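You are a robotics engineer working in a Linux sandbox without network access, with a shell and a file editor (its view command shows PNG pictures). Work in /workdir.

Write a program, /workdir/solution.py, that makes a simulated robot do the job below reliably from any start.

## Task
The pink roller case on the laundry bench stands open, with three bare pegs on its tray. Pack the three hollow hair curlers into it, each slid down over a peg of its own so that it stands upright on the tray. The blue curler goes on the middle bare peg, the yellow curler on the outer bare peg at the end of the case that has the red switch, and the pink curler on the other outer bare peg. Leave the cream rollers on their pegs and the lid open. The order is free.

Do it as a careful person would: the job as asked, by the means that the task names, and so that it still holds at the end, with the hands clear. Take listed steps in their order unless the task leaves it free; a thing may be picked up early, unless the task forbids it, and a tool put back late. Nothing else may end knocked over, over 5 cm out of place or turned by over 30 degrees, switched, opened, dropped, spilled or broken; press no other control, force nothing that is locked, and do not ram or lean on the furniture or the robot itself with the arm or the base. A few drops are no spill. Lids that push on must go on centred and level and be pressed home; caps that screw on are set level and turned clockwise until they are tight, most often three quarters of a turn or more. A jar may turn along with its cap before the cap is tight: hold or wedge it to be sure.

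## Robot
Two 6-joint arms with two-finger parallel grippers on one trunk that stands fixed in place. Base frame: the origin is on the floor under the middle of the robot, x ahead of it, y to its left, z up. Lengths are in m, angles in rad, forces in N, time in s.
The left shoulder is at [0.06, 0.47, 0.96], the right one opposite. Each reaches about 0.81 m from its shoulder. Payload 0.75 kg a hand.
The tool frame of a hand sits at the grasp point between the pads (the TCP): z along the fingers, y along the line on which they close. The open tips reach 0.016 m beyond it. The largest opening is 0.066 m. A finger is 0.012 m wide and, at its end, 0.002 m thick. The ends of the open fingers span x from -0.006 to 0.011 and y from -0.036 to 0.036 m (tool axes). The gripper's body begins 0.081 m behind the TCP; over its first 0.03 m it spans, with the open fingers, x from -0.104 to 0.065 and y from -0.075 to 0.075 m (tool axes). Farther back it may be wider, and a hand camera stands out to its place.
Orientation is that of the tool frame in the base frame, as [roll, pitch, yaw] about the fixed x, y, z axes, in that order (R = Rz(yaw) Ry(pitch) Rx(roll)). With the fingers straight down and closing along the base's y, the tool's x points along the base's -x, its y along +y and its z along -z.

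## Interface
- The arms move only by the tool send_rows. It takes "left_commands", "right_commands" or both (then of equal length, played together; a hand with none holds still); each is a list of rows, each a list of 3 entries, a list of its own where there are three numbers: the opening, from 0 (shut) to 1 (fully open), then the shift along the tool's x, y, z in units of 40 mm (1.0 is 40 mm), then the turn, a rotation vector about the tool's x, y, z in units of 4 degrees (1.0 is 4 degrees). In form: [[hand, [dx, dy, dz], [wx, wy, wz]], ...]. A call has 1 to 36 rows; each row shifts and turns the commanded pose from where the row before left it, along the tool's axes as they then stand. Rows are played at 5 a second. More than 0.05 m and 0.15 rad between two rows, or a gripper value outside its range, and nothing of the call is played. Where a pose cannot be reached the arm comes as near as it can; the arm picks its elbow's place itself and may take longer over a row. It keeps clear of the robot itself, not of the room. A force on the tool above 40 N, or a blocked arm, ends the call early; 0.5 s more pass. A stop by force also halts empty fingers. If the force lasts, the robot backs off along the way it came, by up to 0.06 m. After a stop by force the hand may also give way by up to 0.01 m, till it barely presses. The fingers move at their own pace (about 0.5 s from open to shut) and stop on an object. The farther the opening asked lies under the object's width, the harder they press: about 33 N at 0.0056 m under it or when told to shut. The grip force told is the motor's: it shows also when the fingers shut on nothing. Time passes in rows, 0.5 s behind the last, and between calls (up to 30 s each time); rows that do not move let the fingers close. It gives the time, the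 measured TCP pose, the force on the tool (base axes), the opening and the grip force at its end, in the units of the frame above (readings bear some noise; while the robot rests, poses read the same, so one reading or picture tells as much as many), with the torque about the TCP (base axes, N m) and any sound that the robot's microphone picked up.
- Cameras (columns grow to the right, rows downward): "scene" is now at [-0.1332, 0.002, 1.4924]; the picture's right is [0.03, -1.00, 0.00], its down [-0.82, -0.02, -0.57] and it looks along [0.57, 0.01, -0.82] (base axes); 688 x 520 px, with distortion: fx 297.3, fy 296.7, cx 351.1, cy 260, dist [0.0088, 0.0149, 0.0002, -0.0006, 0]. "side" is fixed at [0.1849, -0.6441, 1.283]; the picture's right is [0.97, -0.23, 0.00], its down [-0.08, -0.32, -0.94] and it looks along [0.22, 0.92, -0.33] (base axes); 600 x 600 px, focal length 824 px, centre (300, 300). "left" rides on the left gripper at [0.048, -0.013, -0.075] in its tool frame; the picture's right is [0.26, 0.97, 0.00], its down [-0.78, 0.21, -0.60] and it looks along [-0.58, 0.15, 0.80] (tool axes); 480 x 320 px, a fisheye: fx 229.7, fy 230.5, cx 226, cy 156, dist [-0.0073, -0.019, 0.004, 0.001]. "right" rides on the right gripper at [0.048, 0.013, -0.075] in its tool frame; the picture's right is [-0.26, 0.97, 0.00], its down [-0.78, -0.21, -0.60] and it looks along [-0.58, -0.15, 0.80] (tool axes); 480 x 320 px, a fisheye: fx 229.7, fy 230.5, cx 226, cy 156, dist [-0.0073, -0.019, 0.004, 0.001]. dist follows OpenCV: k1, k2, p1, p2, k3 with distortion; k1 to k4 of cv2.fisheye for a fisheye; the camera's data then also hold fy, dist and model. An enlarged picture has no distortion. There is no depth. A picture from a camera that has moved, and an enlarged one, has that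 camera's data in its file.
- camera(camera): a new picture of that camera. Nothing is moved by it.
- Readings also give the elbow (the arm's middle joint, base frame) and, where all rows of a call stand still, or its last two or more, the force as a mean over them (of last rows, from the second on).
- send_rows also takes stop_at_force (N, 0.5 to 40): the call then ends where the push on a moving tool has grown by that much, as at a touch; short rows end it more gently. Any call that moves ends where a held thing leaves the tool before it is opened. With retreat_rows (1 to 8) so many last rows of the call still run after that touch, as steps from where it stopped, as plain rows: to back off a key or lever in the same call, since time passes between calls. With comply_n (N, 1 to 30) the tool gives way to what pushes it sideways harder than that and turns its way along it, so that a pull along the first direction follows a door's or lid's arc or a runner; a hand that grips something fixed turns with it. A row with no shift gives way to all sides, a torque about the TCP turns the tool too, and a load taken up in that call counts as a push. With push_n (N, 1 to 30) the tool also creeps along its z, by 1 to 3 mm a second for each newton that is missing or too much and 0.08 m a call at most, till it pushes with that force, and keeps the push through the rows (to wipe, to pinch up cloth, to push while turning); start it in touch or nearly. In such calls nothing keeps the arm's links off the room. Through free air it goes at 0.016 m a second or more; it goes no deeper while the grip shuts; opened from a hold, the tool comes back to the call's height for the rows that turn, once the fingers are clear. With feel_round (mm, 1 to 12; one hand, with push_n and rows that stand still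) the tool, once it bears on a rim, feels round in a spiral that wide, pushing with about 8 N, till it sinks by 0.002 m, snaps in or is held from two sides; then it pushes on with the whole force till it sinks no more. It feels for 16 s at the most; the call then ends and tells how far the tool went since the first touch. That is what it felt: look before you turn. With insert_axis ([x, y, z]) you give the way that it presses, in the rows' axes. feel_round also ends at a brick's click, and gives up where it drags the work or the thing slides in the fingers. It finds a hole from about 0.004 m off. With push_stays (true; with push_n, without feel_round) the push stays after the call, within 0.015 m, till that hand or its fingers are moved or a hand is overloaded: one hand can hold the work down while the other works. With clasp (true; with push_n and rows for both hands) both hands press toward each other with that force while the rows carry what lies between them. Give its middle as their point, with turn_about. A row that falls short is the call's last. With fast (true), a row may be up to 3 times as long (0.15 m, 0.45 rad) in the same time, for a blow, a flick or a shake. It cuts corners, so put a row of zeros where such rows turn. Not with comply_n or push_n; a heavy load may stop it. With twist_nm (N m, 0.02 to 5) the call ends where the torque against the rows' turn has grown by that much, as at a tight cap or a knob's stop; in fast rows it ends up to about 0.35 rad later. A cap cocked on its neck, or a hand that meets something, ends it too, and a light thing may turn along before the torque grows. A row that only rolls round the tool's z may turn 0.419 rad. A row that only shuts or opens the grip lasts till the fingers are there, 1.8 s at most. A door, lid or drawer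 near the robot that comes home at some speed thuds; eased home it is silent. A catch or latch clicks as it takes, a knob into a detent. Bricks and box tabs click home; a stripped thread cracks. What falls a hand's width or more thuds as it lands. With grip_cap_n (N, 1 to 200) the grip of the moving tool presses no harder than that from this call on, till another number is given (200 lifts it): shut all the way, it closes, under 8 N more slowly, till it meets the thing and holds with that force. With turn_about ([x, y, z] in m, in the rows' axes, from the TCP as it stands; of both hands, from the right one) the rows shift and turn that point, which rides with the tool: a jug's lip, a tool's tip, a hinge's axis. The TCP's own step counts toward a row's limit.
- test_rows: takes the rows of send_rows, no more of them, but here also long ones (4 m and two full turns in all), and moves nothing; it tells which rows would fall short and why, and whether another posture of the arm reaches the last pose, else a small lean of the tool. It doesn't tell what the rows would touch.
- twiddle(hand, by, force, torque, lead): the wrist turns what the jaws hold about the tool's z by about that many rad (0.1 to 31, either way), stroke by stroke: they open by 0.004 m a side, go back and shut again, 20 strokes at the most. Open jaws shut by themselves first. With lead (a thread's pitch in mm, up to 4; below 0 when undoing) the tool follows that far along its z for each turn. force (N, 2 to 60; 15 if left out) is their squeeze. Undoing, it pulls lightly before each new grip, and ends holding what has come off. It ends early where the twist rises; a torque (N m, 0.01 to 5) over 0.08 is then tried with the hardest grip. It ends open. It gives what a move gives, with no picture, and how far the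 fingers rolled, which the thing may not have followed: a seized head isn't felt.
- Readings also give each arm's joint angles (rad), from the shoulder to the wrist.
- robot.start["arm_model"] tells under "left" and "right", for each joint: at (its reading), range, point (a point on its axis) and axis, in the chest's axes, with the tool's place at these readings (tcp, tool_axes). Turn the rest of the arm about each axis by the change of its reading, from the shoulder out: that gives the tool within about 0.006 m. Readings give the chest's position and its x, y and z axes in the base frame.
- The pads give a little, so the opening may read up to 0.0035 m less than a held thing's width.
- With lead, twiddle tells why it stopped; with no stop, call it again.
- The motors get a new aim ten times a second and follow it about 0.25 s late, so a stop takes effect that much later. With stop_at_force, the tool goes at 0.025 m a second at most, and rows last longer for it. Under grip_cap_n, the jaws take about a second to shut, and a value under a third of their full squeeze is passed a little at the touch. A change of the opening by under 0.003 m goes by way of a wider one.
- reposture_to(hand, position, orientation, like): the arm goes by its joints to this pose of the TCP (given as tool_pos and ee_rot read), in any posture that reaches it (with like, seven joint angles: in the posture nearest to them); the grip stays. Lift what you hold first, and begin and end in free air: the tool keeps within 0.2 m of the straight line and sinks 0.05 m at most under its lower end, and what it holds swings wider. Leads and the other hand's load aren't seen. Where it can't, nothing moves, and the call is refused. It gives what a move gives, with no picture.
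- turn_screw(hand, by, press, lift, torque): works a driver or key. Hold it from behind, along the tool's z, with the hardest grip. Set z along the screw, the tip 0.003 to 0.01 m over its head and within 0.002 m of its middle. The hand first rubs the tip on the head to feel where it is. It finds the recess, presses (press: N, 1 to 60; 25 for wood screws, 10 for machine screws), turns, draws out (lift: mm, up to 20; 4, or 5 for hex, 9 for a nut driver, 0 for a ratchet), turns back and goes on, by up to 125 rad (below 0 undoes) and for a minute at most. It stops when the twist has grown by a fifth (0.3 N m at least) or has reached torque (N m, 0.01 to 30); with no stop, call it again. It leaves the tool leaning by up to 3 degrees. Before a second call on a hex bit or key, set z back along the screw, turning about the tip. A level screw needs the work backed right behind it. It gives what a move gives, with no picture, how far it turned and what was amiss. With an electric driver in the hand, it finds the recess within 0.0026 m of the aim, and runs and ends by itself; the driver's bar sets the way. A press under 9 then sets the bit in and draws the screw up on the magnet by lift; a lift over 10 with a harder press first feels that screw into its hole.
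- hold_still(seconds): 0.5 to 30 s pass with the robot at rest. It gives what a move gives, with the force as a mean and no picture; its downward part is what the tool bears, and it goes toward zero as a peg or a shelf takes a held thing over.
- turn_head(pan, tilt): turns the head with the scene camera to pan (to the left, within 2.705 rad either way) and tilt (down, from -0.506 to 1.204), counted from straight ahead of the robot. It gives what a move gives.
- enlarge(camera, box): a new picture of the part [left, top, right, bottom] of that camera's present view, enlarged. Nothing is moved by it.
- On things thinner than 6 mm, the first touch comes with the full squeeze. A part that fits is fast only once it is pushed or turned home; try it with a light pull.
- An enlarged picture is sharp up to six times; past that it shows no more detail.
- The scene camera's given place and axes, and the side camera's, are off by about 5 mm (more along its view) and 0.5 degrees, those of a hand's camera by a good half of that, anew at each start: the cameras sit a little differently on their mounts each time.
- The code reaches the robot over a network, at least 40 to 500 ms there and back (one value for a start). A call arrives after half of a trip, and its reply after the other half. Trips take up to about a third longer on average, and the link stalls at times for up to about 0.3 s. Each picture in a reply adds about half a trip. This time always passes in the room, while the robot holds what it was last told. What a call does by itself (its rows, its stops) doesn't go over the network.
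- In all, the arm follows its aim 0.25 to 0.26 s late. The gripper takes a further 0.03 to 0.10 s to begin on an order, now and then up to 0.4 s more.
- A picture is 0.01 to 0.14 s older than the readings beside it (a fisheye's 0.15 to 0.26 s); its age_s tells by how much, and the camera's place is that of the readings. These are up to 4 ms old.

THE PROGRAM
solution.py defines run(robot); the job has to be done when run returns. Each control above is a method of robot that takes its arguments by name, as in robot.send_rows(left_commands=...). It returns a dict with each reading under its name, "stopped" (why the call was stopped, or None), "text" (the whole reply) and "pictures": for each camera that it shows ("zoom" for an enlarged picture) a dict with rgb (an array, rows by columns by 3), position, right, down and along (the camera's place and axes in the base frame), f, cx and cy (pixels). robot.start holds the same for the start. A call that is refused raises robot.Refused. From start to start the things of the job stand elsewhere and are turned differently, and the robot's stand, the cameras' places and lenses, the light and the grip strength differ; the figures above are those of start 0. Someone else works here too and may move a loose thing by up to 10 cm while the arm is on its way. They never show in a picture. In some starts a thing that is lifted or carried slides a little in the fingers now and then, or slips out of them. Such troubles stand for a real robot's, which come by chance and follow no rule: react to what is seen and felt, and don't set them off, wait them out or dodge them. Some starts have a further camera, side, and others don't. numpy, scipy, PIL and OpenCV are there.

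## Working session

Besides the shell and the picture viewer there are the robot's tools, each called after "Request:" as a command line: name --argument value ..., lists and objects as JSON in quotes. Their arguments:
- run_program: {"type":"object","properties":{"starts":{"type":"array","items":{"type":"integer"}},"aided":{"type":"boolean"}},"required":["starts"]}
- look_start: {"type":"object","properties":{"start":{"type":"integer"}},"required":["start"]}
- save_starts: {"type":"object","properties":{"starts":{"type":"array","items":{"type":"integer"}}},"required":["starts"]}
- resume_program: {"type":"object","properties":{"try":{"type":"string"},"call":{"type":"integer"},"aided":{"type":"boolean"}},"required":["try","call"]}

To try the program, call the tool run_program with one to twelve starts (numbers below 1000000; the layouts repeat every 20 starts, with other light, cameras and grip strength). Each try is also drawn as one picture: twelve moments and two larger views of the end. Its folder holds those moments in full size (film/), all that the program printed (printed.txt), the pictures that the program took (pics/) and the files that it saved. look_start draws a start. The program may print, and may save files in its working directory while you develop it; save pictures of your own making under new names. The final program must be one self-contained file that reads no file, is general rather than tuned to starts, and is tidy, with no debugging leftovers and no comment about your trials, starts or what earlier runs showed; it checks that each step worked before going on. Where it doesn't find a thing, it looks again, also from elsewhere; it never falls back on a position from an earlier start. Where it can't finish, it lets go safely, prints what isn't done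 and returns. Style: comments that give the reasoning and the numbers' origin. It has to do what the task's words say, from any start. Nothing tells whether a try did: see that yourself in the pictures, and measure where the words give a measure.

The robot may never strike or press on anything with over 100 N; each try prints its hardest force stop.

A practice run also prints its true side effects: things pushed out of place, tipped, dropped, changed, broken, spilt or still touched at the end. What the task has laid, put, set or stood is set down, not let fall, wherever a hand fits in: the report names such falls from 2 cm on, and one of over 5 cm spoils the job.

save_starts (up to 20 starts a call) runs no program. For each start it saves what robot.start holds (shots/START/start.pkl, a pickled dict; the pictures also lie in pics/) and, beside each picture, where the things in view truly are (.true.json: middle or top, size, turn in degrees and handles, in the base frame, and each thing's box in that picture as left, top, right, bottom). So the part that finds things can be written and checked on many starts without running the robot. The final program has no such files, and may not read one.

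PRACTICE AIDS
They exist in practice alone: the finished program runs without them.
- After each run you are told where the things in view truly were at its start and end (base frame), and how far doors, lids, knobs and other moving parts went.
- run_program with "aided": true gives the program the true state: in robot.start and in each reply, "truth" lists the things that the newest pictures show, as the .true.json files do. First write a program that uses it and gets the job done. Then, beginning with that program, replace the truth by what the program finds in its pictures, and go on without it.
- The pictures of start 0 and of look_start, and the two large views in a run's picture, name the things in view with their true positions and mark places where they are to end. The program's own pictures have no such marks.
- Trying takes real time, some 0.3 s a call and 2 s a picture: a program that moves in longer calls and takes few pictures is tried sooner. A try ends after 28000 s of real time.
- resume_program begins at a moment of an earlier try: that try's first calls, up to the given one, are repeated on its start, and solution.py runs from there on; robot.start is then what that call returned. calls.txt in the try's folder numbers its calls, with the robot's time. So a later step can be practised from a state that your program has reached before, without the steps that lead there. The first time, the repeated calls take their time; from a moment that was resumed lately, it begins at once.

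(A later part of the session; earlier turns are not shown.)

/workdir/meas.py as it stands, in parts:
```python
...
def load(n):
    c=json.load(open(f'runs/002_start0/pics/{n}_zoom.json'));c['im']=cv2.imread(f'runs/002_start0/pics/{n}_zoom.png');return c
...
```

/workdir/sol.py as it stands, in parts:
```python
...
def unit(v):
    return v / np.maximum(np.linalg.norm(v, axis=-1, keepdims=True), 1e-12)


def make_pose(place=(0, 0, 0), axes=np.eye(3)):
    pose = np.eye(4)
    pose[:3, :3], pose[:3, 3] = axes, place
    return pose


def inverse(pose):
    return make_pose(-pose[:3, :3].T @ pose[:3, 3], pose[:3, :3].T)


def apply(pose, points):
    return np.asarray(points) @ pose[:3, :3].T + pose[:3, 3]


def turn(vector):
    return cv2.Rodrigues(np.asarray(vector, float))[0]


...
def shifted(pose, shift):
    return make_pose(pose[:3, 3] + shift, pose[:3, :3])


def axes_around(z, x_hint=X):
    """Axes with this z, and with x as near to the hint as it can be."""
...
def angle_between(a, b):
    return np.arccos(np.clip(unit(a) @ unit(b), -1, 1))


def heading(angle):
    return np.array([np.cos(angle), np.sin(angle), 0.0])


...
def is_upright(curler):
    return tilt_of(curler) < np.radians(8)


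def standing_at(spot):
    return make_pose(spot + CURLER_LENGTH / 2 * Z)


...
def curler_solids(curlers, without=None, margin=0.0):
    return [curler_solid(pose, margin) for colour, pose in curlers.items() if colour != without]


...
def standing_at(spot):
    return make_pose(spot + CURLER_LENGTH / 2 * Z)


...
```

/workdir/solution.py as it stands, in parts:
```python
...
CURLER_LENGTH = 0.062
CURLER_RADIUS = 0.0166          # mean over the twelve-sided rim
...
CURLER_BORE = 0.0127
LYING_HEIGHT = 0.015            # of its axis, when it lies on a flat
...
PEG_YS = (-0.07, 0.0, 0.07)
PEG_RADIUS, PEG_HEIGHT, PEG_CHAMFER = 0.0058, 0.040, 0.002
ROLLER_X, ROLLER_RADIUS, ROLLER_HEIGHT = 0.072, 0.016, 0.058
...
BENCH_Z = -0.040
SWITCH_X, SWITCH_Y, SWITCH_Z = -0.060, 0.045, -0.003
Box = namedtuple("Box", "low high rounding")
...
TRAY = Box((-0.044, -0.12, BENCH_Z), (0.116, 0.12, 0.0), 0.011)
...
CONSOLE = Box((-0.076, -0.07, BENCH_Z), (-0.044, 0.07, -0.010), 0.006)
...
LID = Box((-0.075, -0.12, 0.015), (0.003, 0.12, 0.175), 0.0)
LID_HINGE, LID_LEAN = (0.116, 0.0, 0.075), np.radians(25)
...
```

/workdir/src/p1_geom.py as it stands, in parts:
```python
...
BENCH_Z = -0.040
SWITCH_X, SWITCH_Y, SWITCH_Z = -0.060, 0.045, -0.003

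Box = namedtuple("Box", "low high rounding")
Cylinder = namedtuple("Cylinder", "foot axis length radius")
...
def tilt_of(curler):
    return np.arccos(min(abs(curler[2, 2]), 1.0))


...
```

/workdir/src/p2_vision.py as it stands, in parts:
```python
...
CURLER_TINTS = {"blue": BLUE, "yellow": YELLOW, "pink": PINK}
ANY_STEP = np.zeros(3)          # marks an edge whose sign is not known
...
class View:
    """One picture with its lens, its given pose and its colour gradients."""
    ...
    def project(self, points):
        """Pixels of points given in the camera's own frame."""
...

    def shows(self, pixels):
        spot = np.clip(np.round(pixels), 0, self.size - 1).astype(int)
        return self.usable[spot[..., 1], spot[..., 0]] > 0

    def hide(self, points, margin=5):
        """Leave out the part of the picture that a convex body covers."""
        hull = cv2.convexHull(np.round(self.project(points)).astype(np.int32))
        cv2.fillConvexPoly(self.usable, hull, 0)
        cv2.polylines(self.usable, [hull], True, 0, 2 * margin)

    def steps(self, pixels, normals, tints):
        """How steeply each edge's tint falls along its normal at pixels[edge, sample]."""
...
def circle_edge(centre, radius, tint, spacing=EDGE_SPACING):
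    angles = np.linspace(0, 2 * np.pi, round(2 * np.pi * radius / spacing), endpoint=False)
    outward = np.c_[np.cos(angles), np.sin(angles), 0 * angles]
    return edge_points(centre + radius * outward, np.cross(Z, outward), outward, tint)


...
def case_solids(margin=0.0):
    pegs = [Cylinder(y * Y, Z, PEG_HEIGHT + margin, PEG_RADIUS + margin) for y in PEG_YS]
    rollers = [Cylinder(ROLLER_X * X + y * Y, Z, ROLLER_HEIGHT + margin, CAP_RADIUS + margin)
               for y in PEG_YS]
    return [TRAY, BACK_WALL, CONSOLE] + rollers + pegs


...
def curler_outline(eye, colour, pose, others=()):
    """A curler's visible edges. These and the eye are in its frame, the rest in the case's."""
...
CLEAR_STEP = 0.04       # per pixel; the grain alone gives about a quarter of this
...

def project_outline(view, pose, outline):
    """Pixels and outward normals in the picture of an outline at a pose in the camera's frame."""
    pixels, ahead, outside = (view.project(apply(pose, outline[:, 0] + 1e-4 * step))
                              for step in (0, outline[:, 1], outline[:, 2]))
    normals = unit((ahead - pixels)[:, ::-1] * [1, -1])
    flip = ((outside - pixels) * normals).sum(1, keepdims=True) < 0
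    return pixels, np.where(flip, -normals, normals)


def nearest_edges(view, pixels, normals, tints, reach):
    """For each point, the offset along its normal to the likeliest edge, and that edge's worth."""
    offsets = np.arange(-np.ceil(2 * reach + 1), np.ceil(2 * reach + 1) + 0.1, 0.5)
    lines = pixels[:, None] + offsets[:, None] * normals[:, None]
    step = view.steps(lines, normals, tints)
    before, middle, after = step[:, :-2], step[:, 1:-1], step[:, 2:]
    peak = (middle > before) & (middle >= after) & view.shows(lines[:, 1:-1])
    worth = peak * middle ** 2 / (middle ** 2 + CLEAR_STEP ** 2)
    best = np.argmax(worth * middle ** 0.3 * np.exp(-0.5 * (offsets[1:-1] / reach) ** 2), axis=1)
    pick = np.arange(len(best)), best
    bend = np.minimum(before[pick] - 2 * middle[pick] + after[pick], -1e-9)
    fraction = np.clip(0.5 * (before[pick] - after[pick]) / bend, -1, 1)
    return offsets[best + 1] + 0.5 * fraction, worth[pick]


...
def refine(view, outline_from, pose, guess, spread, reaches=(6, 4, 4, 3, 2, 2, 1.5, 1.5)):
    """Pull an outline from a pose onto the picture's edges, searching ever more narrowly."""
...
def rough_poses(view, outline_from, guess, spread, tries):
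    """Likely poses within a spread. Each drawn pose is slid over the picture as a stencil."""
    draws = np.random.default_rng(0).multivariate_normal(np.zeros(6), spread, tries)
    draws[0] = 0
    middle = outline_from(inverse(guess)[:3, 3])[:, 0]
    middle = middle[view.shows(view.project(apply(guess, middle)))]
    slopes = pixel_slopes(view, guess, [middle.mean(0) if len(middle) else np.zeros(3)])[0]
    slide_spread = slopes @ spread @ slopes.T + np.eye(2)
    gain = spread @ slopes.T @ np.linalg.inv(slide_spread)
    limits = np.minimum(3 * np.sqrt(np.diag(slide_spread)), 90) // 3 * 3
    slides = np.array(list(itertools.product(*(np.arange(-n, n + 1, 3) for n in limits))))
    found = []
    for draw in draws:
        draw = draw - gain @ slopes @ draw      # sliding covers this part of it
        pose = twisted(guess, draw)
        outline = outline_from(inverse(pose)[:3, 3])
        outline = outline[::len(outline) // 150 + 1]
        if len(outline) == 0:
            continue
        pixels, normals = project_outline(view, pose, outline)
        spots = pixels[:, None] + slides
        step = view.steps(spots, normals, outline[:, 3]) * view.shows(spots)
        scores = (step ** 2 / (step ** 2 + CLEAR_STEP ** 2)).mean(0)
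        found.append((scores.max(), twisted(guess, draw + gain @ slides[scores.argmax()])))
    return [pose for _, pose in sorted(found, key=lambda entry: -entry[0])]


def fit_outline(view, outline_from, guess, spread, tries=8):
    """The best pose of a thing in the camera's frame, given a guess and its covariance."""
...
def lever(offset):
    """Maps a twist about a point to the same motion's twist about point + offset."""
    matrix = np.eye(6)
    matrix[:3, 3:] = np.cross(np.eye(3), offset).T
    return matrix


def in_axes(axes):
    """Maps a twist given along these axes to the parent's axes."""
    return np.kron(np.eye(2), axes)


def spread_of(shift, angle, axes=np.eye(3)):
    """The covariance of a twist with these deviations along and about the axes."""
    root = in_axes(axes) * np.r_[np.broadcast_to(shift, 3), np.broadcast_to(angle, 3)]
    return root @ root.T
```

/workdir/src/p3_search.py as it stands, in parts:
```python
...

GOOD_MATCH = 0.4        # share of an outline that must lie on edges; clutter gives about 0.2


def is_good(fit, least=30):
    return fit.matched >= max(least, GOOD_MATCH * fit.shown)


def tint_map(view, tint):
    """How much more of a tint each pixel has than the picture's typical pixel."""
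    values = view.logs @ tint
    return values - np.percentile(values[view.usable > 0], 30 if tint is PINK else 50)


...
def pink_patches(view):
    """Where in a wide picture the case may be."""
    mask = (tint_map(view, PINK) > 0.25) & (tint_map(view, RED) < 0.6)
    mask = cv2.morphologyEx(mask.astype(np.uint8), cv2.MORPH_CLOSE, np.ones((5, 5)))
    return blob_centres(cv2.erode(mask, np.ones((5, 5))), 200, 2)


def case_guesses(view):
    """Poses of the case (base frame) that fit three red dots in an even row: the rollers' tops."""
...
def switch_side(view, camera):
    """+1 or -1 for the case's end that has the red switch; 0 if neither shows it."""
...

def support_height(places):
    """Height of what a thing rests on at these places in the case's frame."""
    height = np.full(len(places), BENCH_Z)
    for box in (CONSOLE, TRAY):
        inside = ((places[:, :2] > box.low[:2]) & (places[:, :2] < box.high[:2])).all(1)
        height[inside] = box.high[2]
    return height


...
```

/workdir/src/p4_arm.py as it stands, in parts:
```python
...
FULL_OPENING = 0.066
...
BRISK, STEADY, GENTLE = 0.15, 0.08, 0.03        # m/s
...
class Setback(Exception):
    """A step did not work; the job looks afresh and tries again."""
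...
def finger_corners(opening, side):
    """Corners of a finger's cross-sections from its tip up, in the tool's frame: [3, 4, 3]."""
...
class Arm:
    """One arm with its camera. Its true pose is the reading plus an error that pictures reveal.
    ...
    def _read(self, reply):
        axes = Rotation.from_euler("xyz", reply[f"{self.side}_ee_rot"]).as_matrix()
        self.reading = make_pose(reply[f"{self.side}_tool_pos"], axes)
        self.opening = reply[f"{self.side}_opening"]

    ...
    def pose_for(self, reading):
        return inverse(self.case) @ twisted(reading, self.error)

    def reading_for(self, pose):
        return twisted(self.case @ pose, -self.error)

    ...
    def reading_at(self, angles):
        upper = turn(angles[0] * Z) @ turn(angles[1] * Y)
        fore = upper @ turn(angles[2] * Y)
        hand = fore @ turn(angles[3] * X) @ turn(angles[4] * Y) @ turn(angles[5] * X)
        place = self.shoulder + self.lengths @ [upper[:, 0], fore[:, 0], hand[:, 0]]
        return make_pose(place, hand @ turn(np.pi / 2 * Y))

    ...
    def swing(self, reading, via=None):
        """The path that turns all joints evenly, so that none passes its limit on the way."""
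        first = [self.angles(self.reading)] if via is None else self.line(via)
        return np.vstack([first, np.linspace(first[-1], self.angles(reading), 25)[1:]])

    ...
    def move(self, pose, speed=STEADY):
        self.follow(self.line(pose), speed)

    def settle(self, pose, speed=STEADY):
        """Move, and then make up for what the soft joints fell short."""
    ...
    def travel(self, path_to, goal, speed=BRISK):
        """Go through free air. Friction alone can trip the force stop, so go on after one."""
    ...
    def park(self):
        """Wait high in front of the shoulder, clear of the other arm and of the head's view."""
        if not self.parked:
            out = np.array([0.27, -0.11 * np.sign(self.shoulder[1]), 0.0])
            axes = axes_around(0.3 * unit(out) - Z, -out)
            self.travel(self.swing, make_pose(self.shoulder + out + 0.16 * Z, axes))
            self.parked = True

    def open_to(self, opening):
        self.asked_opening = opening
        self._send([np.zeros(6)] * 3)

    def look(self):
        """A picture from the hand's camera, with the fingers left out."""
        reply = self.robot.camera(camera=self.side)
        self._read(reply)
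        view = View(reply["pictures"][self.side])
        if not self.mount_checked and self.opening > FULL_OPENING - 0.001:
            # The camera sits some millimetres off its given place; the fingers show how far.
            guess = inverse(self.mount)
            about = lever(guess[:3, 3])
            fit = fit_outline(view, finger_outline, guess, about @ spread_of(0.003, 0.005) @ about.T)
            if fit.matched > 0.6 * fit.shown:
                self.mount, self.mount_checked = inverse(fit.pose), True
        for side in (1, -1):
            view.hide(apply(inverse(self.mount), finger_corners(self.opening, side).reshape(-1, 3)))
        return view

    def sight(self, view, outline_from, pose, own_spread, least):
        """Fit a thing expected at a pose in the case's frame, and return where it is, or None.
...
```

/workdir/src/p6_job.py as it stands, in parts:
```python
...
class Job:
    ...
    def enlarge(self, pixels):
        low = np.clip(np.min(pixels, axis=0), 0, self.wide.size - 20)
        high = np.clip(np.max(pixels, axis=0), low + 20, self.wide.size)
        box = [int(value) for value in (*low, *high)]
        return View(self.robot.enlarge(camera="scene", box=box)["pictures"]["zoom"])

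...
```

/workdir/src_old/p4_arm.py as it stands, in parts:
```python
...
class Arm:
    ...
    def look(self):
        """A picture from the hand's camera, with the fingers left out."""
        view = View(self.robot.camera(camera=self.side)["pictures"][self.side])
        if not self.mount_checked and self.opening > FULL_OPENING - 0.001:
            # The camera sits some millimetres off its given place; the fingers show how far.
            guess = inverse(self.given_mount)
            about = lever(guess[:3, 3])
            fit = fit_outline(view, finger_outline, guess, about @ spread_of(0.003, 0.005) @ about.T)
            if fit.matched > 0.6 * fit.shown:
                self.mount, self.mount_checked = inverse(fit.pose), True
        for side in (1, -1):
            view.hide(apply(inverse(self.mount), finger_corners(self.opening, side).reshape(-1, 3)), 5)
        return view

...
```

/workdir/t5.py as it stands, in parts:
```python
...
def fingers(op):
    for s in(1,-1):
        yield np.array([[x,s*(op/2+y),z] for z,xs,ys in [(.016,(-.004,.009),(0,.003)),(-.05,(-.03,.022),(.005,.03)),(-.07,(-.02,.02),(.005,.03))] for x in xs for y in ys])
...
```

```bash
cd /workdir && python3 - <<'E'
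def sub(f,a,b):
    s=open(f).read();assert s.count(a)==1,(f,a,s.count(a));open(f,'w').write(s.replace(a,b))
sub('src/p4_arm.py','''        reply = self.robot.camera(camera=self.side)
        self._read(reply)
        view = View(reply["pictures"][self.side])
''','''        view = View(self.robot.camera(camera=self.side)["pictures"][self.side])
''')
s=open('src/p3_search.py').read()
i=s.index('def support_height')
s=s[:i]+'''def resting_height(places, axis):
    """Height of a curler's middle when it rests with this axis over places in the case's frame."""
    heights = []
    for along in np.linspace(-0.5, 0.5, 5) * CURLER_LENGTH:
        under = (places + along * axis)[:, :2]
        ground = np.full(len(places), BENCH_Z)
        for box in (CONSOLE, TRAY):
            ground[((under > box.low[:2]) & (under < box.high[:2])).all(1)] = box.high[2]
        heights.append(ground + LYING_HEIGHT * np.hypot(*axis[:2]) - along * axis[2])
    return np.max(heights, axis=0)


def curler_guesses(view, camera, colour, axes, others):
    """Scored poses of a curler that rests with one of these axes: stencils slid over its colour."""
    to_camera = inverse(camera)
    tinted = cv2.dilate(tint_map(view, CURLER_TINTS[colour]), np.ones((9, 9))) > 0.35
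    grid = np.mgrid[-0.35:0.25:0.0025, -0.4:0.4:0.0025, 0:1].reshape(3, -1).T
    for axis in axes:
        places = grid + np.outer(resting_height(grid, axis), Z)
        centres = view.project(apply(to_camera, places))
        likely = view.shows(centres) & view.at(tinted, centres)
        places, centres = places[likely], centres[likely]
        cells = np.floor(places / 0.04) @ (1, 100, 10000)
        for cell in np.unique(cells):           # within 4 cm the outline hardly changes
            members = np.flatnonzero(cells == cell)
            pose = make_pose(places[members].mean(0), axes_around(axis))
            outline = curler_outline(apply(inverse(pose), camera[:3, 3]), colour, pose, others)[::2]
            if len(outline) < 20:
                continue
            pixels, normals = project_outline(view, to_camera @ pose, outline)
            spots = pixels[:, None] + centres[members] - view.project(apply(to_camera, pose[:3, 3]))
            scores = edge_worth(view.steps(spots, normals, outline[:, 3]) * view.shows(spots)).sum(0)
            yield scores.max(), make_pose(places[members[scores.argmax()]], pose[:3, :3])


def tinted_share(view, pose, colour):
    """How much of a curler's body, at a pose in the camera's frame, shows its colour."""
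    aside = unit(np.cross(Z, inverse(pose)[:3, 3]))
    body = [z * Z + a * aside for z in np.linspace(-0.025, 0.025, 9) for a in (-0.01, 0, 0.01)]
    pixels = view.project(apply(pose, body))
    tinted = view.at(tint_map(view, CURLER_TINTS[colour]), pixels[view.shows(pixels)]) > 0.25
    return tinted.sum() / max(len(tinted), 1)


def resting_axes(elevations, headings):
    return [np.cos(up) * heading(around) + np.sin(up) * Z
            for up in np.radians(elevations) for around in np.radians(headings)]


# Ways to rest: the axes to try, and how far a fit may shift and turn from them.
STANDING = [Z], (0.01, 0.01, 0.001), 0.02
LYING = resting_axes([0], range(0, 180, 12)), (0.01, 0.01, 0.002), (0.05, 0.05, 0.15)
LEANING = resting_axes([20, 42, 65], range(0, 360, 20)), (0.01, 0.01, 0.006), 0.2


def find_curler(view, camera, colour, others, ways=(STANDING, LYING, LEANING)):
    """Pose (case's frame) of a curler that rests anywhere in view, or None."""
    to_camera, best = inverse(camera), None
    for axes, shift, angle in ways:
        # A freer way to rest always fits a little better, so it has to win clearly.
        to_beat = 1.1 * best.matched if best else 0
        guesses = sorted(curler_guesses(view, camera, colour, axes, others), key=lambda entry: -entry[0])
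        for _, pose in guesses[:6]:
            outline = partial(curler_outline, colour=colour, pose=pose, others=others)
            guess = to_camera @ pose
            fit = refine(view, outline, guess, guess, spread_of(shift, angle, to_camera[:3, :3]))
            if is_good(fit) and fit.matched > to_beat and tinted_share(view, fit.pose, colour) > 0.5:
                best, to_beat = fit, fit.matched
        if best and best.matched > max(SURE_MATCH * best.shown, 60):
            break
    return camera @ best.pose if best else None


'''
s=s.replace('''GOOD_MATCH = 0.4        # share of an outline that must lie on edges; clutter gives about 0.2
''','''# Shares of an outline that lie on edges. The thing itself gives 0.5 to 0.85, clutter about 0.2.
GOOD_MATCH, SURE_MATCH = 0.4, 0.55
''')
open('src/p3_search.py','w').write(s)
v='src/p2_vision.py'
sub(v,'''    def shows(self, pixels):
        spot = np.clip(np.round(pixels), 0, self.size - 1).astype(int)
        return self.usable[spot[..., 1], spot[..., 0]] > 0
''','''    def at(self, image, pixels):
        spot = np.clip(np.round(pixels), 0, self.size - 1).astype(int)
        return image[spot[..., 1], spot[..., 0]]

    def shows(self, pixels):
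        return self.at(self.usable, pixels) > 0
''')
sub(v,'''def project_outline(''','''def edge_worth(step):
    return step ** 2 / (step ** 2 + CLEAR_STEP ** 2)


def project_outline(''')
sub(v,'peak * middle ** 2 / (middle ** 2 + CLEAR_STEP ** 2)','peak * edge_worth(middle)')
sub(v,'''        step = view.steps(spots, normals, outline[:, 3]) * view.shows(spots)
        scores = (step ** 2 / (step ** 2 + CLEAR_STEP ** 2)).mean(0)
''','''        scores = edge_worth(view.steps(spots, normals, outline[:, 3]) * view.shows(spots)).mean(0)
''')
E
cat > src/p5_plan.py <<'E'
# ------------------------------------------------------------------- planning
# Neither arm reaches all the pegs with its fingers straight down, so the hand
# holds a curler aslant. The slant, and the side from which the hand comes,
# are chosen for the most room around it and a well bent elbow.

PAD_MIDDLE = np.array([0.003, 0.0, 0.006])      # tool's frame; the fingers meet near their tips
GRIP_HEIGHT = 0.012     # above the curler's middle: the pads stay above the switch and the pegs
NARROW_OPENING = 0.05   # 8 mm to spare on each side of a curler
NEAR, FAR = 0.06, 0.15  # how far before a grasp the hand stops to look
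LEAST_ROOM = 0.003      # about as closely as the hand can be steered
AMPLE_ROOM = 0.013      # as far as the hand strays on a long move
SLANTS = (30, 25, 35, 20, 40, 45, 50, 55, 60, 65, 70, 75)       # degrees, the likeliest first

Stance = namedtuple("Stance", "cost tool")
Plan = namedtuple("Plan", "cost colour arm slant grip tool spot", defaults=[None] * 6)


def grip_pose(slant, curler):
    """The curler in the tool's frame, with its lower end leaning to the camera's side."""
    axes = axes_around(-np.sin(slant) * X - np.cos(slant) * Z, Y)
    shallow = 0.0 if is_upright(curler) else 0.004      # keeps the tips off what it lies on
    return make_pose(PAD_MIDDLE + shallow * Z - GRIP_HEIGHT * axes[:, 2], axes)


def backed_off(tool, distance):
    """The tool drawn back in its fingers' plane, rising by 50 degrees or more.

    From there its camera sees the place that it left.
    """
    upward = unit(Z - tool[:3, 1] * tool[2, 1])
    back = -unit(tool[:3, 2] - 0.2 * tool[:3, 0])
    back = unit(back + upward * max(0.0, 1.2 * np.linalg.norm(back[:2]) - back[2]))
    return shifted(tool, distance * back)


def before_lid(tool):
    """The tool brought so far to the front that the hand can turn freely without meeting the lid."""
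    return shifted(tool, min(-0.07 - tool[0, 3], 0.0) * X)


@cache
def hand_points(opening):
    """Points on the hand's edges in the tool's frame: rail, camera, bracket, wrist and fingers."""
    def block(xs, ys, zs):
        return list(itertools.product(xs, ys, zs))

    points = block((-0.02, 0.0, 0.022), np.linspace(-0.077, 0.077, 9), (-0.075,))
    points += block((-0.02, 0.022), (-0.077, 0.077), (-0.1,))
    points += block((0.04, 0.065), (-0.025, 0.0, 0.025), (-0.075, -0.09))
    points += block((-0.115, -0.09, -0.065), (-0.022, 0.0, 0.022), (-0.09,))
    points += block((-0.115, -0.04, 0.025), (-0.025, 0.025), (-0.13,))
    points += block((-0.04, 0.03), (-0.03, 0.03), (-0.2,))
    for side in (1, -1):
        tip, belly, root = finger_corners(opening, side)
        points += [*np.linspace(tip, belly, 9).reshape(-1, 3), *root]
    return np.array(points)


def curler_points(pose):
    rings = [circle_edge(z * Z, CURLER_RADIUS, ANY_STEP, 0.008)[:, 0]
             for z in np.linspace(-CURLER_LENGTH / 2, CURLER_LENGTH / 2, 3)]
    return apply(pose, np.vstack(rings + [[-CURLER_LENGTH / 2 * Z]]))


def distance_to(points, solid):
    if isinstance(solid, Box):
        beyond = np.maximum(solid.low - points, points - solid.high) + solid.rounding
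        return np.linalg.norm(np.maximum(beyond, 0), axis=-1) - solid.rounding
    height = (points - solid.foot) @ solid.axis
    radius = np.linalg.norm(points - solid.foot - height[..., None] * solid.axis, axis=-1)
    return np.hypot(np.maximum(radius - solid.radius, 0), height - np.clip(height, 0, solid.length))


def clearance(tools, points, obstacles):
    """The least room between points on the tool, at any of these poses, and the things around."""
    points = np.vstack([apply(tool, points) for tool in tools])
    in_lid = apply(inverse(make_pose(LID_HINGE, turn(LID_LEAN * Y))), points)
    return min(points[:, 2].min() - BENCH_Z, distance_to(in_lid, LID).min(),
               *(distance_to(points, solid).min() for solid in case_solids() + obstacles))


def posture_cost(arm, tools):
    """Infinite beyond the joints' limits, and growing as the elbow straightens.

    With the elbow bent by 0.5 rad, friction alone reads as 35 of the 40 N that stop the arm.
    """
    angles = np.array([arm.angles(arm.reading_for(tool)) for tool in tools])
    bend, wrist, roll = angles[:, 2].min(), angles[:, 4], np.abs(angles[:, [3, 5]]).max(0)
    if bend < 0.35 or wrist.min() < 0.25 or wrist.max() > 2.1 or roll[0] > 1.5 or roll[1] > 2.95:
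        return np.inf
    return (0.7 / bend) ** 3 + 0.1 * roll[1] ** 2


def way_in(tool):
    return [backed_off(tool, distance) for distance in (0, NEAR / 3, NEAR, FAR)]


def best_stance(arm, curler, grip, obstacles):
    """The cheapest pose of the tool that holds a curler so, among those around its axis."""
    best = Stance(np.inf, None)
    rise = max(PEG_HEIGHT + AMPLE_ROOM + CURLER_LENGTH / 2 - curler[2, 3], 0)
    for angle in np.radians(np.arange(0, 360, 10)):
        tool = curler @ make_pose(axes=turn(angle * Z)) @ inverse(grip)
        if tool[2, 2] > 0 or abs(tool[2, 1]) > 0.35:    # fingers downward, and about level
            continue
        way = way_in(tool) + [shifted(tool, rise * Z)]
        cost = posture_cost(arm, way) + 10 * tool[2, 1] ** 2
        if cost < best.cost:
            room = clearance(way, hand_points(NARROW_OPENING), obstacles)
            cost += (AMPLE_ROOM / room) ** 2 if room > LEAST_ROOM else np.inf
        if cost < best.cost:
            best = Stance(cost, tool)
    return best


def plan_transfer(scene, curlers, colour, spot, failures):
    """The cheapest way for one hand to take a curler and stand it on a spot."""
    best, goal = Plan(np.inf), standing_at(spot)
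    if any(distance_to(curler_points(goal), solid).min() < LEAST_ROOM
           for solid in curler_solids(curlers, colour)):
        return best
    obstacles = scene.fixtures + curler_solids(curlers, colour)
    either_end_up = [curlers[colour], curlers[colour] @ make_pose(axes=turn(np.pi * X))]
    for slant, arm, curler in itertools.product(SLANTS, scene.arms, either_end_up):
        grip = grip_pose(np.radians(slant), curler)
        # Near 28 degrees the camera sees the most. What has failed before is tried last.
        cost = ((slant - 28) / 20) ** 2 + failures[colour, arm.side, slant] ** 2
        for pose in (curler, goal):
            if cost < best.cost:
                stance = best_stance(arm, pose, grip, obstacles)
                cost += stance.cost
                tool = stance.tool if pose is curler else tool
        if cost < best.cost:
            best = Plan(cost, colour, arm, slant, grip, tool, spot)
    return best


def choose_transfer(scene, failures):
    """The first transfer of the order that is the cheapest in all, or None if none can be made."""
    @cache
    def plan(colour, done):
        curlers = {**scene.curlers, **{name: standing_at(scene.pegs[name]) for name in done}}
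        return plan_transfer(scene, curlers, colour, scene.pegs[colour], failures)

    waiting = [colour for colour in scene.curlers if not scene.is_packed(colour)]
    orders = [[plan(colour, frozenset(order[:i])) for i, colour in enumerate(order)]
              for order in itertools.permutations(waiting)]
    orders = [plans for plans in orders if plans and plans[0].cost < np.inf]
    if orders:
        return min(orders, key=lambda plans: sum(min(plan.cost, 100) for plan in plans))[0]

    # No hand gets a curler to its peg in one go. Stand one on a free peg, or where
    # curlers stood before, so that it can be taken anew.
    plans = [plan_transfer(scene, scene.curlers, colour, spot, failures)
             for colour in waiting for spot in [*scene.pegs.values(), *scene.former_spots.values()]
             if not scene.stands_at(colour, spot)]
    return min((plan for plan in plans if plan.cost < np.inf), key=lambda plan: plan.cost, default=None)


E
rm src/p6_job.py
cat > src/p6_scene.py <<'E'
# ------------------------------------------------------------------ the scene

class Scene:
    """What is known of the case and the curlers, and the looking that finds it out."""

    def __init__(self, robot):
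        self.robot = robot
        self.arms = [Arm(robot, side) for side in ("left", "right")]
        self.wide = None        # the head camera's latest whole picture
        self.case = None        # its pose in the base frame
        self.pegs = {}          # colour: foot of its peg
        self.fixtures = []      # what the hands keep off, besides the case and the curlers
        self.curlers = {}       # colour: pose, of those that were found and are not held
        self.former_spots = {}  # colour: where it was first seen standing

    def stands_at(self, colour, spot):
        """Within 11 mm of a peg's middle, a curler that stands on the tray must be around the peg."""
        pose = self.curlers.get(colour)
        return (pose is not None and is_upright(pose)
                and np.linalg.norm(pose[:3, 3] - standing_at(spot)[:3, 3]) < 0.011)

    def is_packed(self, colour):
        return colour in self.pegs and self.stands_at(colour, self.pegs[colour])

    def obstacles(self, without):
        return self.fixtures + curler_solids(self.curlers, without)

    def _enlarge(self, pixels):
        low = np.clip(np.min(pixels, axis=0), 0, self.wide.size - 20)
        high = np.clip(np.max(pixels, axis=0), low + 20, self.wide.size)
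        box = [int(value) for value in (*low, *high)]
        return View(self.robot.enlarge(camera="scene", box=box)["pictures"]["zoom"])

    def _fit_case(self, view, guess):
        """Notes where the case stands. Returns the camera's pose in its frame, or None."""
        to_camera = inverse(view.pose)
        outline = partial(case_outline, others=curler_solids(self.curlers, margin=0.002))
        fit = fit_outline(view, outline, to_camera @ guess,
                          spread_of(0.008, (0.01, 0.01, 0.03), to_camera[:3, :3]))
        if not is_good(fit, 100):
            return None
        found = view.pose @ fit.pose
        self.case = make_pose(found[:3, 3], axes_around(Z, found[:3, 0]))       # it stands level
        for arm in self.arms:
            arm.case = self.case
        return inverse(fit.pose)

    def _find_case(self):
        """Find the case and its switch, turning the head if need be."""
        self.curlers = {}
        for pan in (None, 0.0, 0.6, -0.6):
            if pan is not None:
                self.robot.turn_head(pan=pan, tilt=0.8)
            self.wide = View(self.robot.camera(camera="scene")["pictures"]["scene"])
            for patch in pink_patches(self.wide):
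                half = self.wide.focal * (0.28, 0.21)   # twice the case's size, at arm's length
                view = self._enlarge([patch - half, patch + half])
                for guess in case_guesses(view):
                    camera = self._fit_case(view, guess)
                    side = 0 if camera is None else switch_side(view, camera)
                    if side:
                        outer = side * max(PEG_YS) * Y
                        self.pegs = {"blue": np.zeros(3), "yellow": outer, "pink": -outer}
                        switch = np.array([SWITCH_X, side * SWITCH_Y, SWITCH_Z])
                        self.fixtures = [Box(switch - SWITCH_ROOM, switch + SWITCH_ROOM, 0.004), LEFT_CLUTTER]
                        return
        self.case = None
        raise Setback("the roller case was not found")

    def _head_view(self, margin):
        """The case enlarged with this much of the bench around it, and the camera's pose."""
        corners = list(itertools.product((CONSOLE.low[0] - margin, ROLLER_X + margin),
                                         (TRAY.low[1] - margin, TRAY.high[1] + margin),
                                         (BENCH_Z, BENCH_Z + CURLER_LENGTH)))
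        view = self._enlarge(self.wide.project(apply(inverse(self.wide.pose) @ self.case, corners)))
        camera = self._fit_case(view, self.case)
        if camera is None:
            self.case = None
            raise Setback("the roller case is no longer where it was")
        return view, camera

    def _views(self):
        """Pictures with their cameras' poses: from the head, wider from there, then from the hands."""
        for margin in (0.11, 0.25):
            yield self._head_view(margin)
        for arm in self.arms:
            shoulder = apply(inverse(self.case), arm.shoulder)
            for y in (np.sign(shoulder[1]) * TRAY.high[1], 0.0):
                aim = np.array([-0.02, y, 0.0])
                ahead = unit((aim - shoulder) * (1, 1, 0))
                # The camera looks 36 degrees ahead of the fingers, and so past their tips at the aim.
                tool = make_pose(aim - 0.16 * ahead + 0.15 * Z, axes_around(0.35 * ahead - Z, -ahead))
                if posture_cost(arm, [tool]) < np.inf:
                    arm.travel(arm.swing, arm.reading_for(tool))
                    view = arm.look()
                    if self.locate(arm, view):
                        yield view, arm.pose @ arm.mount
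            arm.park()

    def locate(self, arm, view):
        """Correct the hand's place by what its picture shows of the case. True if that was enough."""
        outline = partial(landmark_outline, curlers=self.curlers,
                          packed=[colour for colour in self.curlers if self.is_packed(colour)])
        return arm.sight(view, outline, np.eye(4), np.zeros((6, 6)), least=50) is not None

    def survey(self):
        """Find the case and the curlers afresh. Begins and ends with both arms parked."""
        for arm in self.arms:
            arm.park()
        if self.case is None:
            self._find_case()
        found = {}
        for view, camera in self._views():
            for colour in CURLER_TINTS:
                if colour not in found:
                    pose = find_curler(view, camera, colour, curler_solids(found))
                    if pose is not None:
                        found[colour] = pose
            self.curlers = found
            if len(found) == len(CURLER_TINTS):
                break
        for colour, pose in found.items():
            if is_upright(pose):
                self.former_spots.setdefault(colour, pose[:3, 3] - CURLER_LENGTH / 2 * Z)
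        for arm in self.arms:
            arm.park()


E
cat > src/p7_job.py <<'E'
# -------------------------------------------------------------------- the job

HOVER = PEG_HEIGHT + 0.009      # height of a curler's lower end while it is lined up over a peg
ROUNDS = 12                     # three are needed when nothing goes wrong


class Transfer:
    """One hand takes one curler and stands it on a spot."""

    def __init__(self, scene, plan):
        self.scene, self.arm, self.colour, self.spot = scene, plan.arm, plan.colour, plan.spot
        self.origin = plan.tool @ plan.grip     # the curler where it is taken from
        self.grip = plan.grip                   # the curler in the tool's frame: as meant, then as seen

    def run(self):
        try:
            self.reach()
            self.grasp()
            self.carry()
            self.thread()
            self.set_down()
        except Setback:
            if self.arm.holding:
                self.put_back()
            self.let_go()
            raise
        self.let_go()

    @property
    def grasp_pose(self):
        return self.origin @ inverse(self.grip)

    def outline_at(self, pose):
        others = curler_solids(self.scene.curlers, self.colour, 0.002)
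        return partial(curler_outline, colour=self.colour, pose=pose, others=others)

    def look_at_origin(self):
        """Find the hand's place by the case, and the curler's by the hand."""
        view = self.arm.look()
        self.scene.locate(self.arm, view)
        spread = (spread_of((0.005, 0.005, 0.001), 0.005) if is_upright(self.origin)
                  else spread_of(0.004, 0.08))
        found = self.arm.sight(view, self.outline_at(self.origin), self.origin, spread, least=30)
        if found is None:
            raise Setback(f"the {self.colour} curler is not where it was")
        self.origin = self.scene.curlers[self.colour] = found
        return view

    def check_way_in(self, view):
        """Someone may have moved this curler or another, so that the fingers no longer fit in."""
        scene = self.scene
        for colour in scene.curlers:
            if colour != self.colour and not scene.is_packed(colour):
                others = curler_solids(scene.curlers, colour)
                pose = find_curler(view, self.arm.pose @ self.arm.mount, colour, others, [STANDING])
                if pose is not None:
                    scene.curlers[colour] = pose
        if clearance(way_in(self.grasp_pose), hand_points(NARROW_OPENING), scene.obstacles(self.colour)) <= 0:
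            raise Setback(f"there is no longer room around the {self.colour} curler")

    def reach(self):
        """Bring the open fingers around the curler, looking three times on the way."""
        arm = self.arm
        arm.asked_opening = FULL_OPENING
        far = backed_off(self.grasp_pose, FAR)
        arm.travel(arm.swing, arm.reading_for(before_lid(far)))
        for distance in (FAR, NEAR):
            arm.move(backed_off(self.grasp_pose, distance))
            self.check_way_in(self.look_at_origin())
        arm.open_to(NARROW_OPENING)
        for allowed in (0.0025, 0.003, 0.004, 0.005):
            arm.settle(self.grasp_pose)
            self.look_at_origin()
            if np.linalg.norm(self.grasp_pose[:3, 3] - arm.pose[:3, 3]) < allowed:
                return
        raise Setback(f"the fingers do not get around the {self.colour} curler")

    def grasp(self):
        self.grip = inverse(self.arm.pose) @ self.origin
        self.grip[1, 3] = 0                     # the fingers centre it
        self.arm.open_to(0.0)
        del self.scene.curlers[self.colour]
        self.look_at_held()

    def look_at_held(self):
        """Find how the curler sits in the fingers, and the hand's place by the case.

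        Returns how far the curler's lower end is beside the spot, and how far above it.
        """
        arm = self.arm
        if not arm.holding:
            raise Setback(f"the {self.colour} curler is not in the fingers")
        view, to_camera = arm.look(), inverse(arm.mount)
        outline, guess = self.outline_at(arm.pose @ self.grip), to_camera @ self.grip
        # Between flat pads it can slide along them and swing about the line through them.
        about = in_axes(to_camera[:3, :3]) @ lever(self.grip[:3, 3] - PAD_MIDDLE)
        slide = about @ spread_of((0.005, 0.0015, 0.005), (0.03, 0.12, 0.03)) @ about.T
        still = refine(view, outline, guess, guess, slide / 50, (2, 2, 1.5, 1.5))
        slid = fit_outline(view, outline, guess, slide, tries=24)
        fit = slid if slid.matched > 1.1 * still.matched else still
        if not is_good(fit, 25):
            raise Setback(f"the {self.colour} curler is not seen in the fingers")
        self.grip = arm.mount @ fit.pose
        view.hide(curler_points(fit.pose))
        self.scene.locate(arm, view)
        foot = apply(arm.pose @ self.grip, -CURLER_LENGTH / 2 * Z) - self.spot
        return np.linalg.norm(foot[:2]), foot[2]

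    def haul(self, tool):
        """Lift the curler and take it to above a pose of the tool, no higher than it takes."""
        arm, obstacles = self.arm, self.scene.obstacles(self.colour)
        points = np.vstack([hand_points(2 * CURLER_RADIUS), curler_points(self.grip)])

        def raised(pose, height):
            return shifted(pose, (height - curler_points(pose @ self.grip)[:, 2].min()) * Z)

        def lowest_path(goal):
            paths = [arm.swing(arm.reading_for(raised(goal, height)), via=raised(arm.pose, height))
                     for height in np.arange(PEG_HEIGHT + AMPLE_ROOM + 0.002, 0.13, 0.005)]
            rooms = [clearance([arm.pose_for(arm.reading_at(angles)) for angles in path[-25:]],
                               points, obstacles) for path in paths]
            if max(rooms) < LEAST_ROOM:
                raise Setback(f"there is no free way for the {self.colour} curler")
            return paths[np.argmax(np.minimum(rooms, AMPLE_ROOM))]

        arm.travel(lowest_path, tool, STEADY)

    def carry(self):
        stance = best_stance(self.arm, standing_at(self.spot), self.grip, self.scene.obstacles(self.colour))
        if stance.tool is None:
            raise Setback(f"the {self.colour} curler sits too crookedly in the fingers")
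        self.haul(stance.tool)
        self.look_at_held()

    def tool_over_spot(self, height):
        """The tool, turned no more than it takes, so that the curler hangs upright over the spot."""
        pose = self.arm.pose
        axis = (pose @ self.grip)[:3, 2]
        axes = turn(unit(np.cross(axis, Z)) * angle_between(axis, Z)) @ pose[:3, :3]
        tool = make_pose(self.spot + (height + CURLER_LENGTH / 2) * Z - axes @ self.grip[:3, 3], axes)
        room = clearance([tool], hand_points(NARROW_OPENING), self.scene.obstacles(self.colour))
        if room <= 0 or posture_cost(self.arm, [tool]) == np.inf:
            raise Setback(f"the {self.colour} curler has slid too far in the fingers")
        return tool

    def thread(self):
        """Line the curler up over the peg, within less than half its play, and slide it half on."""
        for _ in range(8):
            self.arm.settle(self.tool_over_spot(HOVER), GENTLE)
            aside, height = self.look_at_held()
            if aside < 0.0025:
                self.arm.move(self.tool_over_spot(PEG_HEIGHT / 2), GENTLE)
                aside, height = self.look_at_held()
                if aside < CURLER_BORE and height < PEG_HEIGHT - 0.005:
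                    return
                # Its rim has met the peg's top. Lift it off before lining it up again.
                self.arm.move(shifted(self.arm.pose, (HOVER - height) * Z), GENTLE)
        raise Setback(f"the {self.colour} curler does not go onto the peg")

    def set_down(self):
        """Lower it onto the tray. The soft joints take up the millimetres by which that is off."""
        for allowed in (0.002, 0.003, 0.004, 0.006):
            self.arm.move(self.tool_over_spot(0.0005), GENTLE)
            _, height = self.look_at_held()
            if height < allowed:
                return
        raise Setback(f"the {self.colour} curler does not go down")

    def put_back(self):
        """Return the curler to where it was taken from, rather than let go of it in the air."""
        self.haul(self.grasp_pose)
        self.arm.travel(self.arm.line, self.grasp_pose, GENTLE)

    def let_go(self):
        arm = self.arm
        arm.open_to(NARROW_OPENING)
        arm.travel(arm.line, backed_off(arm.pose, max(FAR - arm.pose[2, 3], NEAR / 3)), STEADY)
        arm.travel(arm.line, before_lid(arm.pose))


def pack(scene):
    """Work in rounds until a fresh look shows nothing more that can be done."""
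    failures = Counter()
    for rounds_left in range(ROUNDS, -1, -1):
        plan = None
        try:
            scene.survey()
            plan = choose_transfer(scene, failures) if rounds_left else None
            if plan is None:
                return
            Transfer(scene, plan).run()
        except Setback as setback:
            print(f"Looking again: {setback}.")
            if plan:
                failures[plan.colour, plan.arm.side, plan.slant] += 1


def run(robot):
    scene = Scene(robot)
    try:
        pack(scene)
    except (Blocked, robot.Refused) as reason:
        print(f"Cannot go on: {reason}.")
    for colour in CURLER_TINTS:
        if scene.is_packed(colour):
            print(f"The {colour} curler stands on its peg.")
        else:
            state = "is not on its peg" if colour in scene.curlers else "was not found on its peg or near the case"
            print(f"Not done: the {colour} curler {state}.")
E
python3 -c "import dev"
```

```text
(no output)
```

```bash
cd /workdir && python3 - <<'E'
def sub(f,a,b):
    s=open(f).read();assert s.count(a)==1,(f,a,s.count(a));open(f,'w').write(s.replace(a,b))
sub('src/p1_geom.py','SWITCH_Z = -0.060, 0.045, -0.003\n','SWITCH_Z = -0.060, 0.045, -0.003\nSWITCH_ROOM = (0.015, 0.015, 0.010)             # half its size, and 4 mm to spare\n')
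E
cat > t11.py <<'E'
from dev import *
import types,sol
def one(f):
    D=pickle.load(open(f,'rb'));run,st=f[3:-4].split('_');start=pickle.load(open(f'shots/{int(st)%20}/start.pkl','rb'))
    cur={}
    rob=types.SimpleNamespace(start=start,camera=lambda camera:{'pictures':{camera:cur['pic']}})
    sc=Scene(rob);sc.pegs={'blue':np.zeros(3),'yellow':-.07*Y,'pink':.07*Y};last={};T=None;out=[]
    for d in D:
        arm=sc.arms[d['side']=='right'];col=d['args'][0];cur['pic']=d['pic']
        arm.reading,arm.case,arm.opening,arm.mount,arm.mount_checked=d['reading'],d['case'],d['opening'],d['mount'],True
        arm.error_spread=arm.error_spread+d['spread']-last[arm.side] if arm.side in last else d['spread'];last[arm.side]=d['spread_after']
        if T is None or T.colour!=col:
            sc.curlers=dict(d['curlers']);T=Transfer(sc,Plan(0,col,arm,0,np.eye(4),sc.curlers[col],sc.pegs[col]));n=0
        try:
            if d['kind']=='look_at_curler':
                v=T.look_at_origin();p=T.origin
                if arm.opening>.06:
                    for c in sc.curlers:
                        if c!=col and not sc.is_packed(c):
                            q=find_curler(v,arm.pose@arm.mount,c,curler_solids(sc.curlers,c),[STANDING])
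                            out.append(('nb',f,d['i'],c,None if q is None else (q-sc.curlers[c])[:3,3]*1e3))
            else:
                if col in sc.curlers: T.grip=inverse(arm.pose)@T.origin;T.grip[1,3]=0;del sc.curlers[col]
                arm.asked_opening=0;T.look_at_held();p=arm.pose@T.grip
        except Setback as e: out.append(('fail',f,d['i'],str(e)));continue
        t=min(d['truth'],key=lambda t:np.linalg.norm(t[0]-p[:3,3]))
        out.append((d['kind'][8:12]+('over' if np.linalg.norm(p[:2,3]-sc.pegs[col][:2])<.02 else ''),f,d['i'],col,(p[:3,3]-t[0])*1e3,np.degrees(tilt_of(p))-t[1]))
    return out
from multiprocessing import Pool
R=sum(Pool(2).map(one,sorted(glob.glob('v/d[56]_*.pkl'))),[])
for r in R:
    if r[0]=='fail' or r[0]=='nb' and r[4] is not None and np.linalg.norm(r[4])>5 or r[0]=='heldover' and (np.abs(r[4]).max()>3 or abs(r[5])>4): print(r)
print('nb',sum(r[0]=='nb' for r in R),sum(r[0]=='nb' and r[4] is not None for r in R))
for k in('curl','held','heldover'):
    for c in CURLER_TINTS:
        E=np.array([np.r_[r[4],r[5]] for r in R if r[0]==k and r[3]==c]);print(k,c,len(E),E.mean(0),E.std(0),np.abs(E).max(0))
E
time OMP_NUM_THREADS=1 OPENBLAS_NUM_THREADS=1 python3 t11.py
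```

```text
('heldover', 'v/d5_1.pkl', 52, 'yellow', array([   1.0,    0.3,    1.3]), np.float64(-4.115923220498965))
('heldover', 'v/d5_1.pkl', 54, 'yellow', array([   0.3,    0.2,    0.5]), np.float64(-4.177032078678116))
('nb', 'v/d5_2.pkl', 9, 'pink', array([ 120.8,  -43.8,   39.4]))
('nb', 'v/d5_3.pkl', 38, 'pink', array([ 240.0,  -46.2,   40.4]))
('nb', 'v/d5_4.pkl', 7, 'pink', array([ 351.3, -136.9,   -0.5]))
('nb', 'v/d5_4.pkl', 9, 'pink', array([ 133.5,  -19.8,   38.9]))
('nb', 'v/d6_10.pkl', 9, 'blue', array([   3.7,   -4.8,   -2.3]))
('heldover', 'v/d6_10.pkl', 83, 'blue', array([   1.2,   -0.4,    0.5]), np.float64(6.137999218177816))
('heldover', 'v/d6_10.pkl', 91, 'blue', array([   1.3,    1.1,   -0.1]), np.float64(4.1779154866237285))
('nb', 'v/d6_12.pkl', 37, 'blue', array([   4.0,   -2.6,   -2.0]))
('nb', 'v/d6_13.pkl', 7, 'pink', array([ 257.3,   -4.5,   -0.2]))
('nb', 'v/d6_13.pkl', 9, 'pink', array([ -20.3,   44.5,   -2.0]))
('nb', 'v/d6_14.pkl', 38, 'pink', array([ 153.1,   13.3,   39.3]))
('nb', 'v/d6_14.pkl', 40, 'pink', array([  87.5,  -51.9,   39.3]))
('nb', 'v/d6_15.pkl', 9, 'pink', array([ 126.3,  -62.2,   38.8]))
('heldover', 'v/d6_15.pkl', 61, 'yellow', array([   0.9,   -0.2,    0.4]), np.float64(-4.00901374401711))
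('heldover', 'v/d6_15.pkl', 65, 'yellow', array([   0.7,    0.5,    0.2]), np.float64(-4.494817114871658))
('nb', 'v/d6_16.pkl', 13, 'pink', array([ 128.9,  -72.6,   39.6]))
('nb', 'v/d6_16.pkl', 46, 'pink', array([  89.3,  -35.9,   39.2]))
('nb', 'v/d6_6.pkl', 38, 'pink', array([ 186.2,   65.0,   40.0]))
('nb', 'v/d6_7.pkl', 36, 'pink', array([ 119.6,  -12.2,   40.5]))
('nb', 'v/d6_8.pkl', 7, 'pink', array([ 193.6,   58.2,   39.9]))
('nb', 'v/d6_8.pkl', 9, 'pink', array([ 191.8,  -13.3,   40.4]))
nb 108 88
curl blue 62 [   0.6   -0.7   -1.4    0.4] [   0.9    1.0    0.7    0.3] [   2.5    3.2    2.8    1.2]
curl yellow 59 [  -0.4   -0.4   -0.6    0.3] [   1.2    0.9    0.6    0.2] [   2.7    2.2    2.3    0.7]
curl pink 55 [  -0.4   -0.2   -0.3    0.5] [   0.8    0.7    0.6    0.1] [   1.9    2.1    1.4    0.8]
held blue 36 [   0.6   -0.3   -1.2    0.5] [   1.1    0.7    0.8    0.7] [   3.0    1.6    2.8    2.3]
held yellow 36 [  -0.2   -0.3   -0.7    0.5] [   1.3    0.8    1.0    1.1] [   2.9    2.0    2.3    4.2]
held pink 36 [  -0.2   -0.0   -0.7    0.3] [   0.9    0.8    1.0    0.6] [   2.4    1.8    2.7    1.8]
heldover blue 81 [   0.5   -0.1   -0.2   -0.0] [   0.6    0.5    0.7    1.5] [   2.0    1.1    2.0    6.1]
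heldover yellow 81 [   0.2    0.0   -0.1   -0.7] [   0.8    0.5    0.6    1.3] [   1.9    1.2    1.5    4.5]
heldover pink 80 [   0.2    0.6    0.4   -0.2] [   0.8    0.6    0.6    0.7] [   2.9    2.0    1.4    1.9]
real	2m19.419s
user	4m33.179s
sys	0m1.410s
```

```bash
cd /workdir && cat > t12.py <<'E'
from dev import *
import types,sol
def cands(view,camera,colour,others,way):
    tc=inverse(camera);axes,shift,angle=way;out=[]
    for _,pose in sorted(curler_guesses(view,camera,colour,axes,others),key=lambda e:-e[0])[:6]:
        o=partial(curler_outline,colour=colour,pose=pose,others=others);g=tc@pose
        f=refine(view,o,g,g,spread_of(shift,angle,tc[:3,:3]))
        if tinted_share(view,f.pose,colour)>.5: out.append((f.matched,f.matched/max(f.shown,1),(camera@f.pose)[:3,3]))
    return out
def one(f):
    D=pickle.load(open(f,'rb'));run,st=f[3:-4].split('_');out=[]
    for d in D:
        if d['kind']=='look_at_curler' and d['opening']>.06:
            v=View(d['pic'])
            for side in (1,-1): v.hide(apply(inverse(d['mount']),finger_corners(d['opening'],side).reshape(-1,3)))
            for c,p in d['curlers'].items():
                if c!=d['args'][0] and p[2,3]<0:
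                    for m,r,q in cands(v,d['pose']@d['mount'],c,curler_solids(d['curlers'],c),STANDING): out.append(('hand',c,np.linalg.norm(q-p[:3,3])<.012,(f,d['i']),m,r))
    L=pickle.load(open(f'runs/{int(run):03d}_start{st}/log.pkl','rb'))
    Zs=[(i,r) for i,(n,kw,r) in enumerate(L) if n=='enlarge'][1:]
    for i,r in (Zs[0],Zs[-1]):
        v=View(r['pictures']['zoom']);tc=inverse(v.pose)
        cam=inverse(fit_outline(v,case_outline,tc@D[0]['case'],spread_of(.008,.01)).pose);found={}
        for c in CURLER_TINTS:
            t0=time.time();C=max(cands(v,cam,c,curler_solids(found),STANDING),key=lambda e:e[0]);found[c]=make_pose(C[2]);out.append(('head%d'%(i>20),c,True,(f,i),C[0],C[1]))
        for c in CURLER_TINTS:
            v=View(r['pictures']['zoom']);v.hide(curler_points(inverse(cam)@found[c]),2)
            for nm,w in(('st',STANDING),('ly',LYING),('le',LEANING)):
                t0=time.time()
                for m,rr,q in cands(v,cam,c,curler_solids(found,c),w): out.append(('head'+nm,c,False,(f,i),m,rr))
                out.append(('time'+nm,c,True,(f,i),time.time()-t0,0))
    return out
from multiprocessing import Pool
R=sum(Pool(2).map(one,sorted(glob.glob('v/d[56]_*.pkl'))[::int(sys.argv[1])]),[])
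B={}
for k,c,t,key,m,r in R: B.setdefault((k,c,bool(t)),{}).setdefault(key,[]).append((m,r))
np.set_printoptions(formatter={'float':lambda v:'%.2f'%v})
for k in sorted(B):
    A=np.array([max(v) for v in B[k].values()]);print(k,len(A),'matched',np.percentile(A[:,0],[0,10,50,90,100]),'ratio',np.percentile(A[:,1],[0,10,50,90,100]))
E
time OMP_NUM_THREADS=1 OPENBLAS_NUM_THREADS=1 python3 t12.py 1
```

```text
Still running in the background as job /tmp/bash_jobs.1000/290fa30a1902 (pid 2558).
```

```bash
cd /tmp/bash_jobs.1000/290fa30a1902; cat stdout; tail -30 stderr
```

```text
multiprocessing.pool.RemoteTraceback: 
"""
Traceback (most recent call last):
  File "/workdir/t12.py", line 25, in one
    t0=time.time();C=max(cands(v,cam,c,curler_solids(found),STANDING),key=lambda e:e[0]);found[c]=make_pose(C[2]);out.append(('head%d'%(i>20),c,True,(f,i),C[0],C[1]))
                     ~~~^^^^^^^^^^^^^^^^^^^^^^^^^^^^^^^^^^^^^^^^^^^^^^^^^^^^^^^^^^^^^^^^
ValueError: max() iterable argument is empty
"""

The above exception was the direct cause of the following exception:

Traceback (most recent call last):
  File "/workdir/t12.py", line 34, in <module>
    R=sum(Pool(2).map(one,sorted(glob.glob('v/d[56]_*.pkl'))[::int(sys.argv[1])]),[])
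          ~~~~~~~~~~~^^^^^^^^^^^^^^^^^^^^^^^^^^^^^^^^^^^^^^^^^^^^^^^^^^^^^^^^^^^^
ValueError: max() iterable argument is empty

real	12m24.762s
user	15m16.583s
sys	0m1.528s
```

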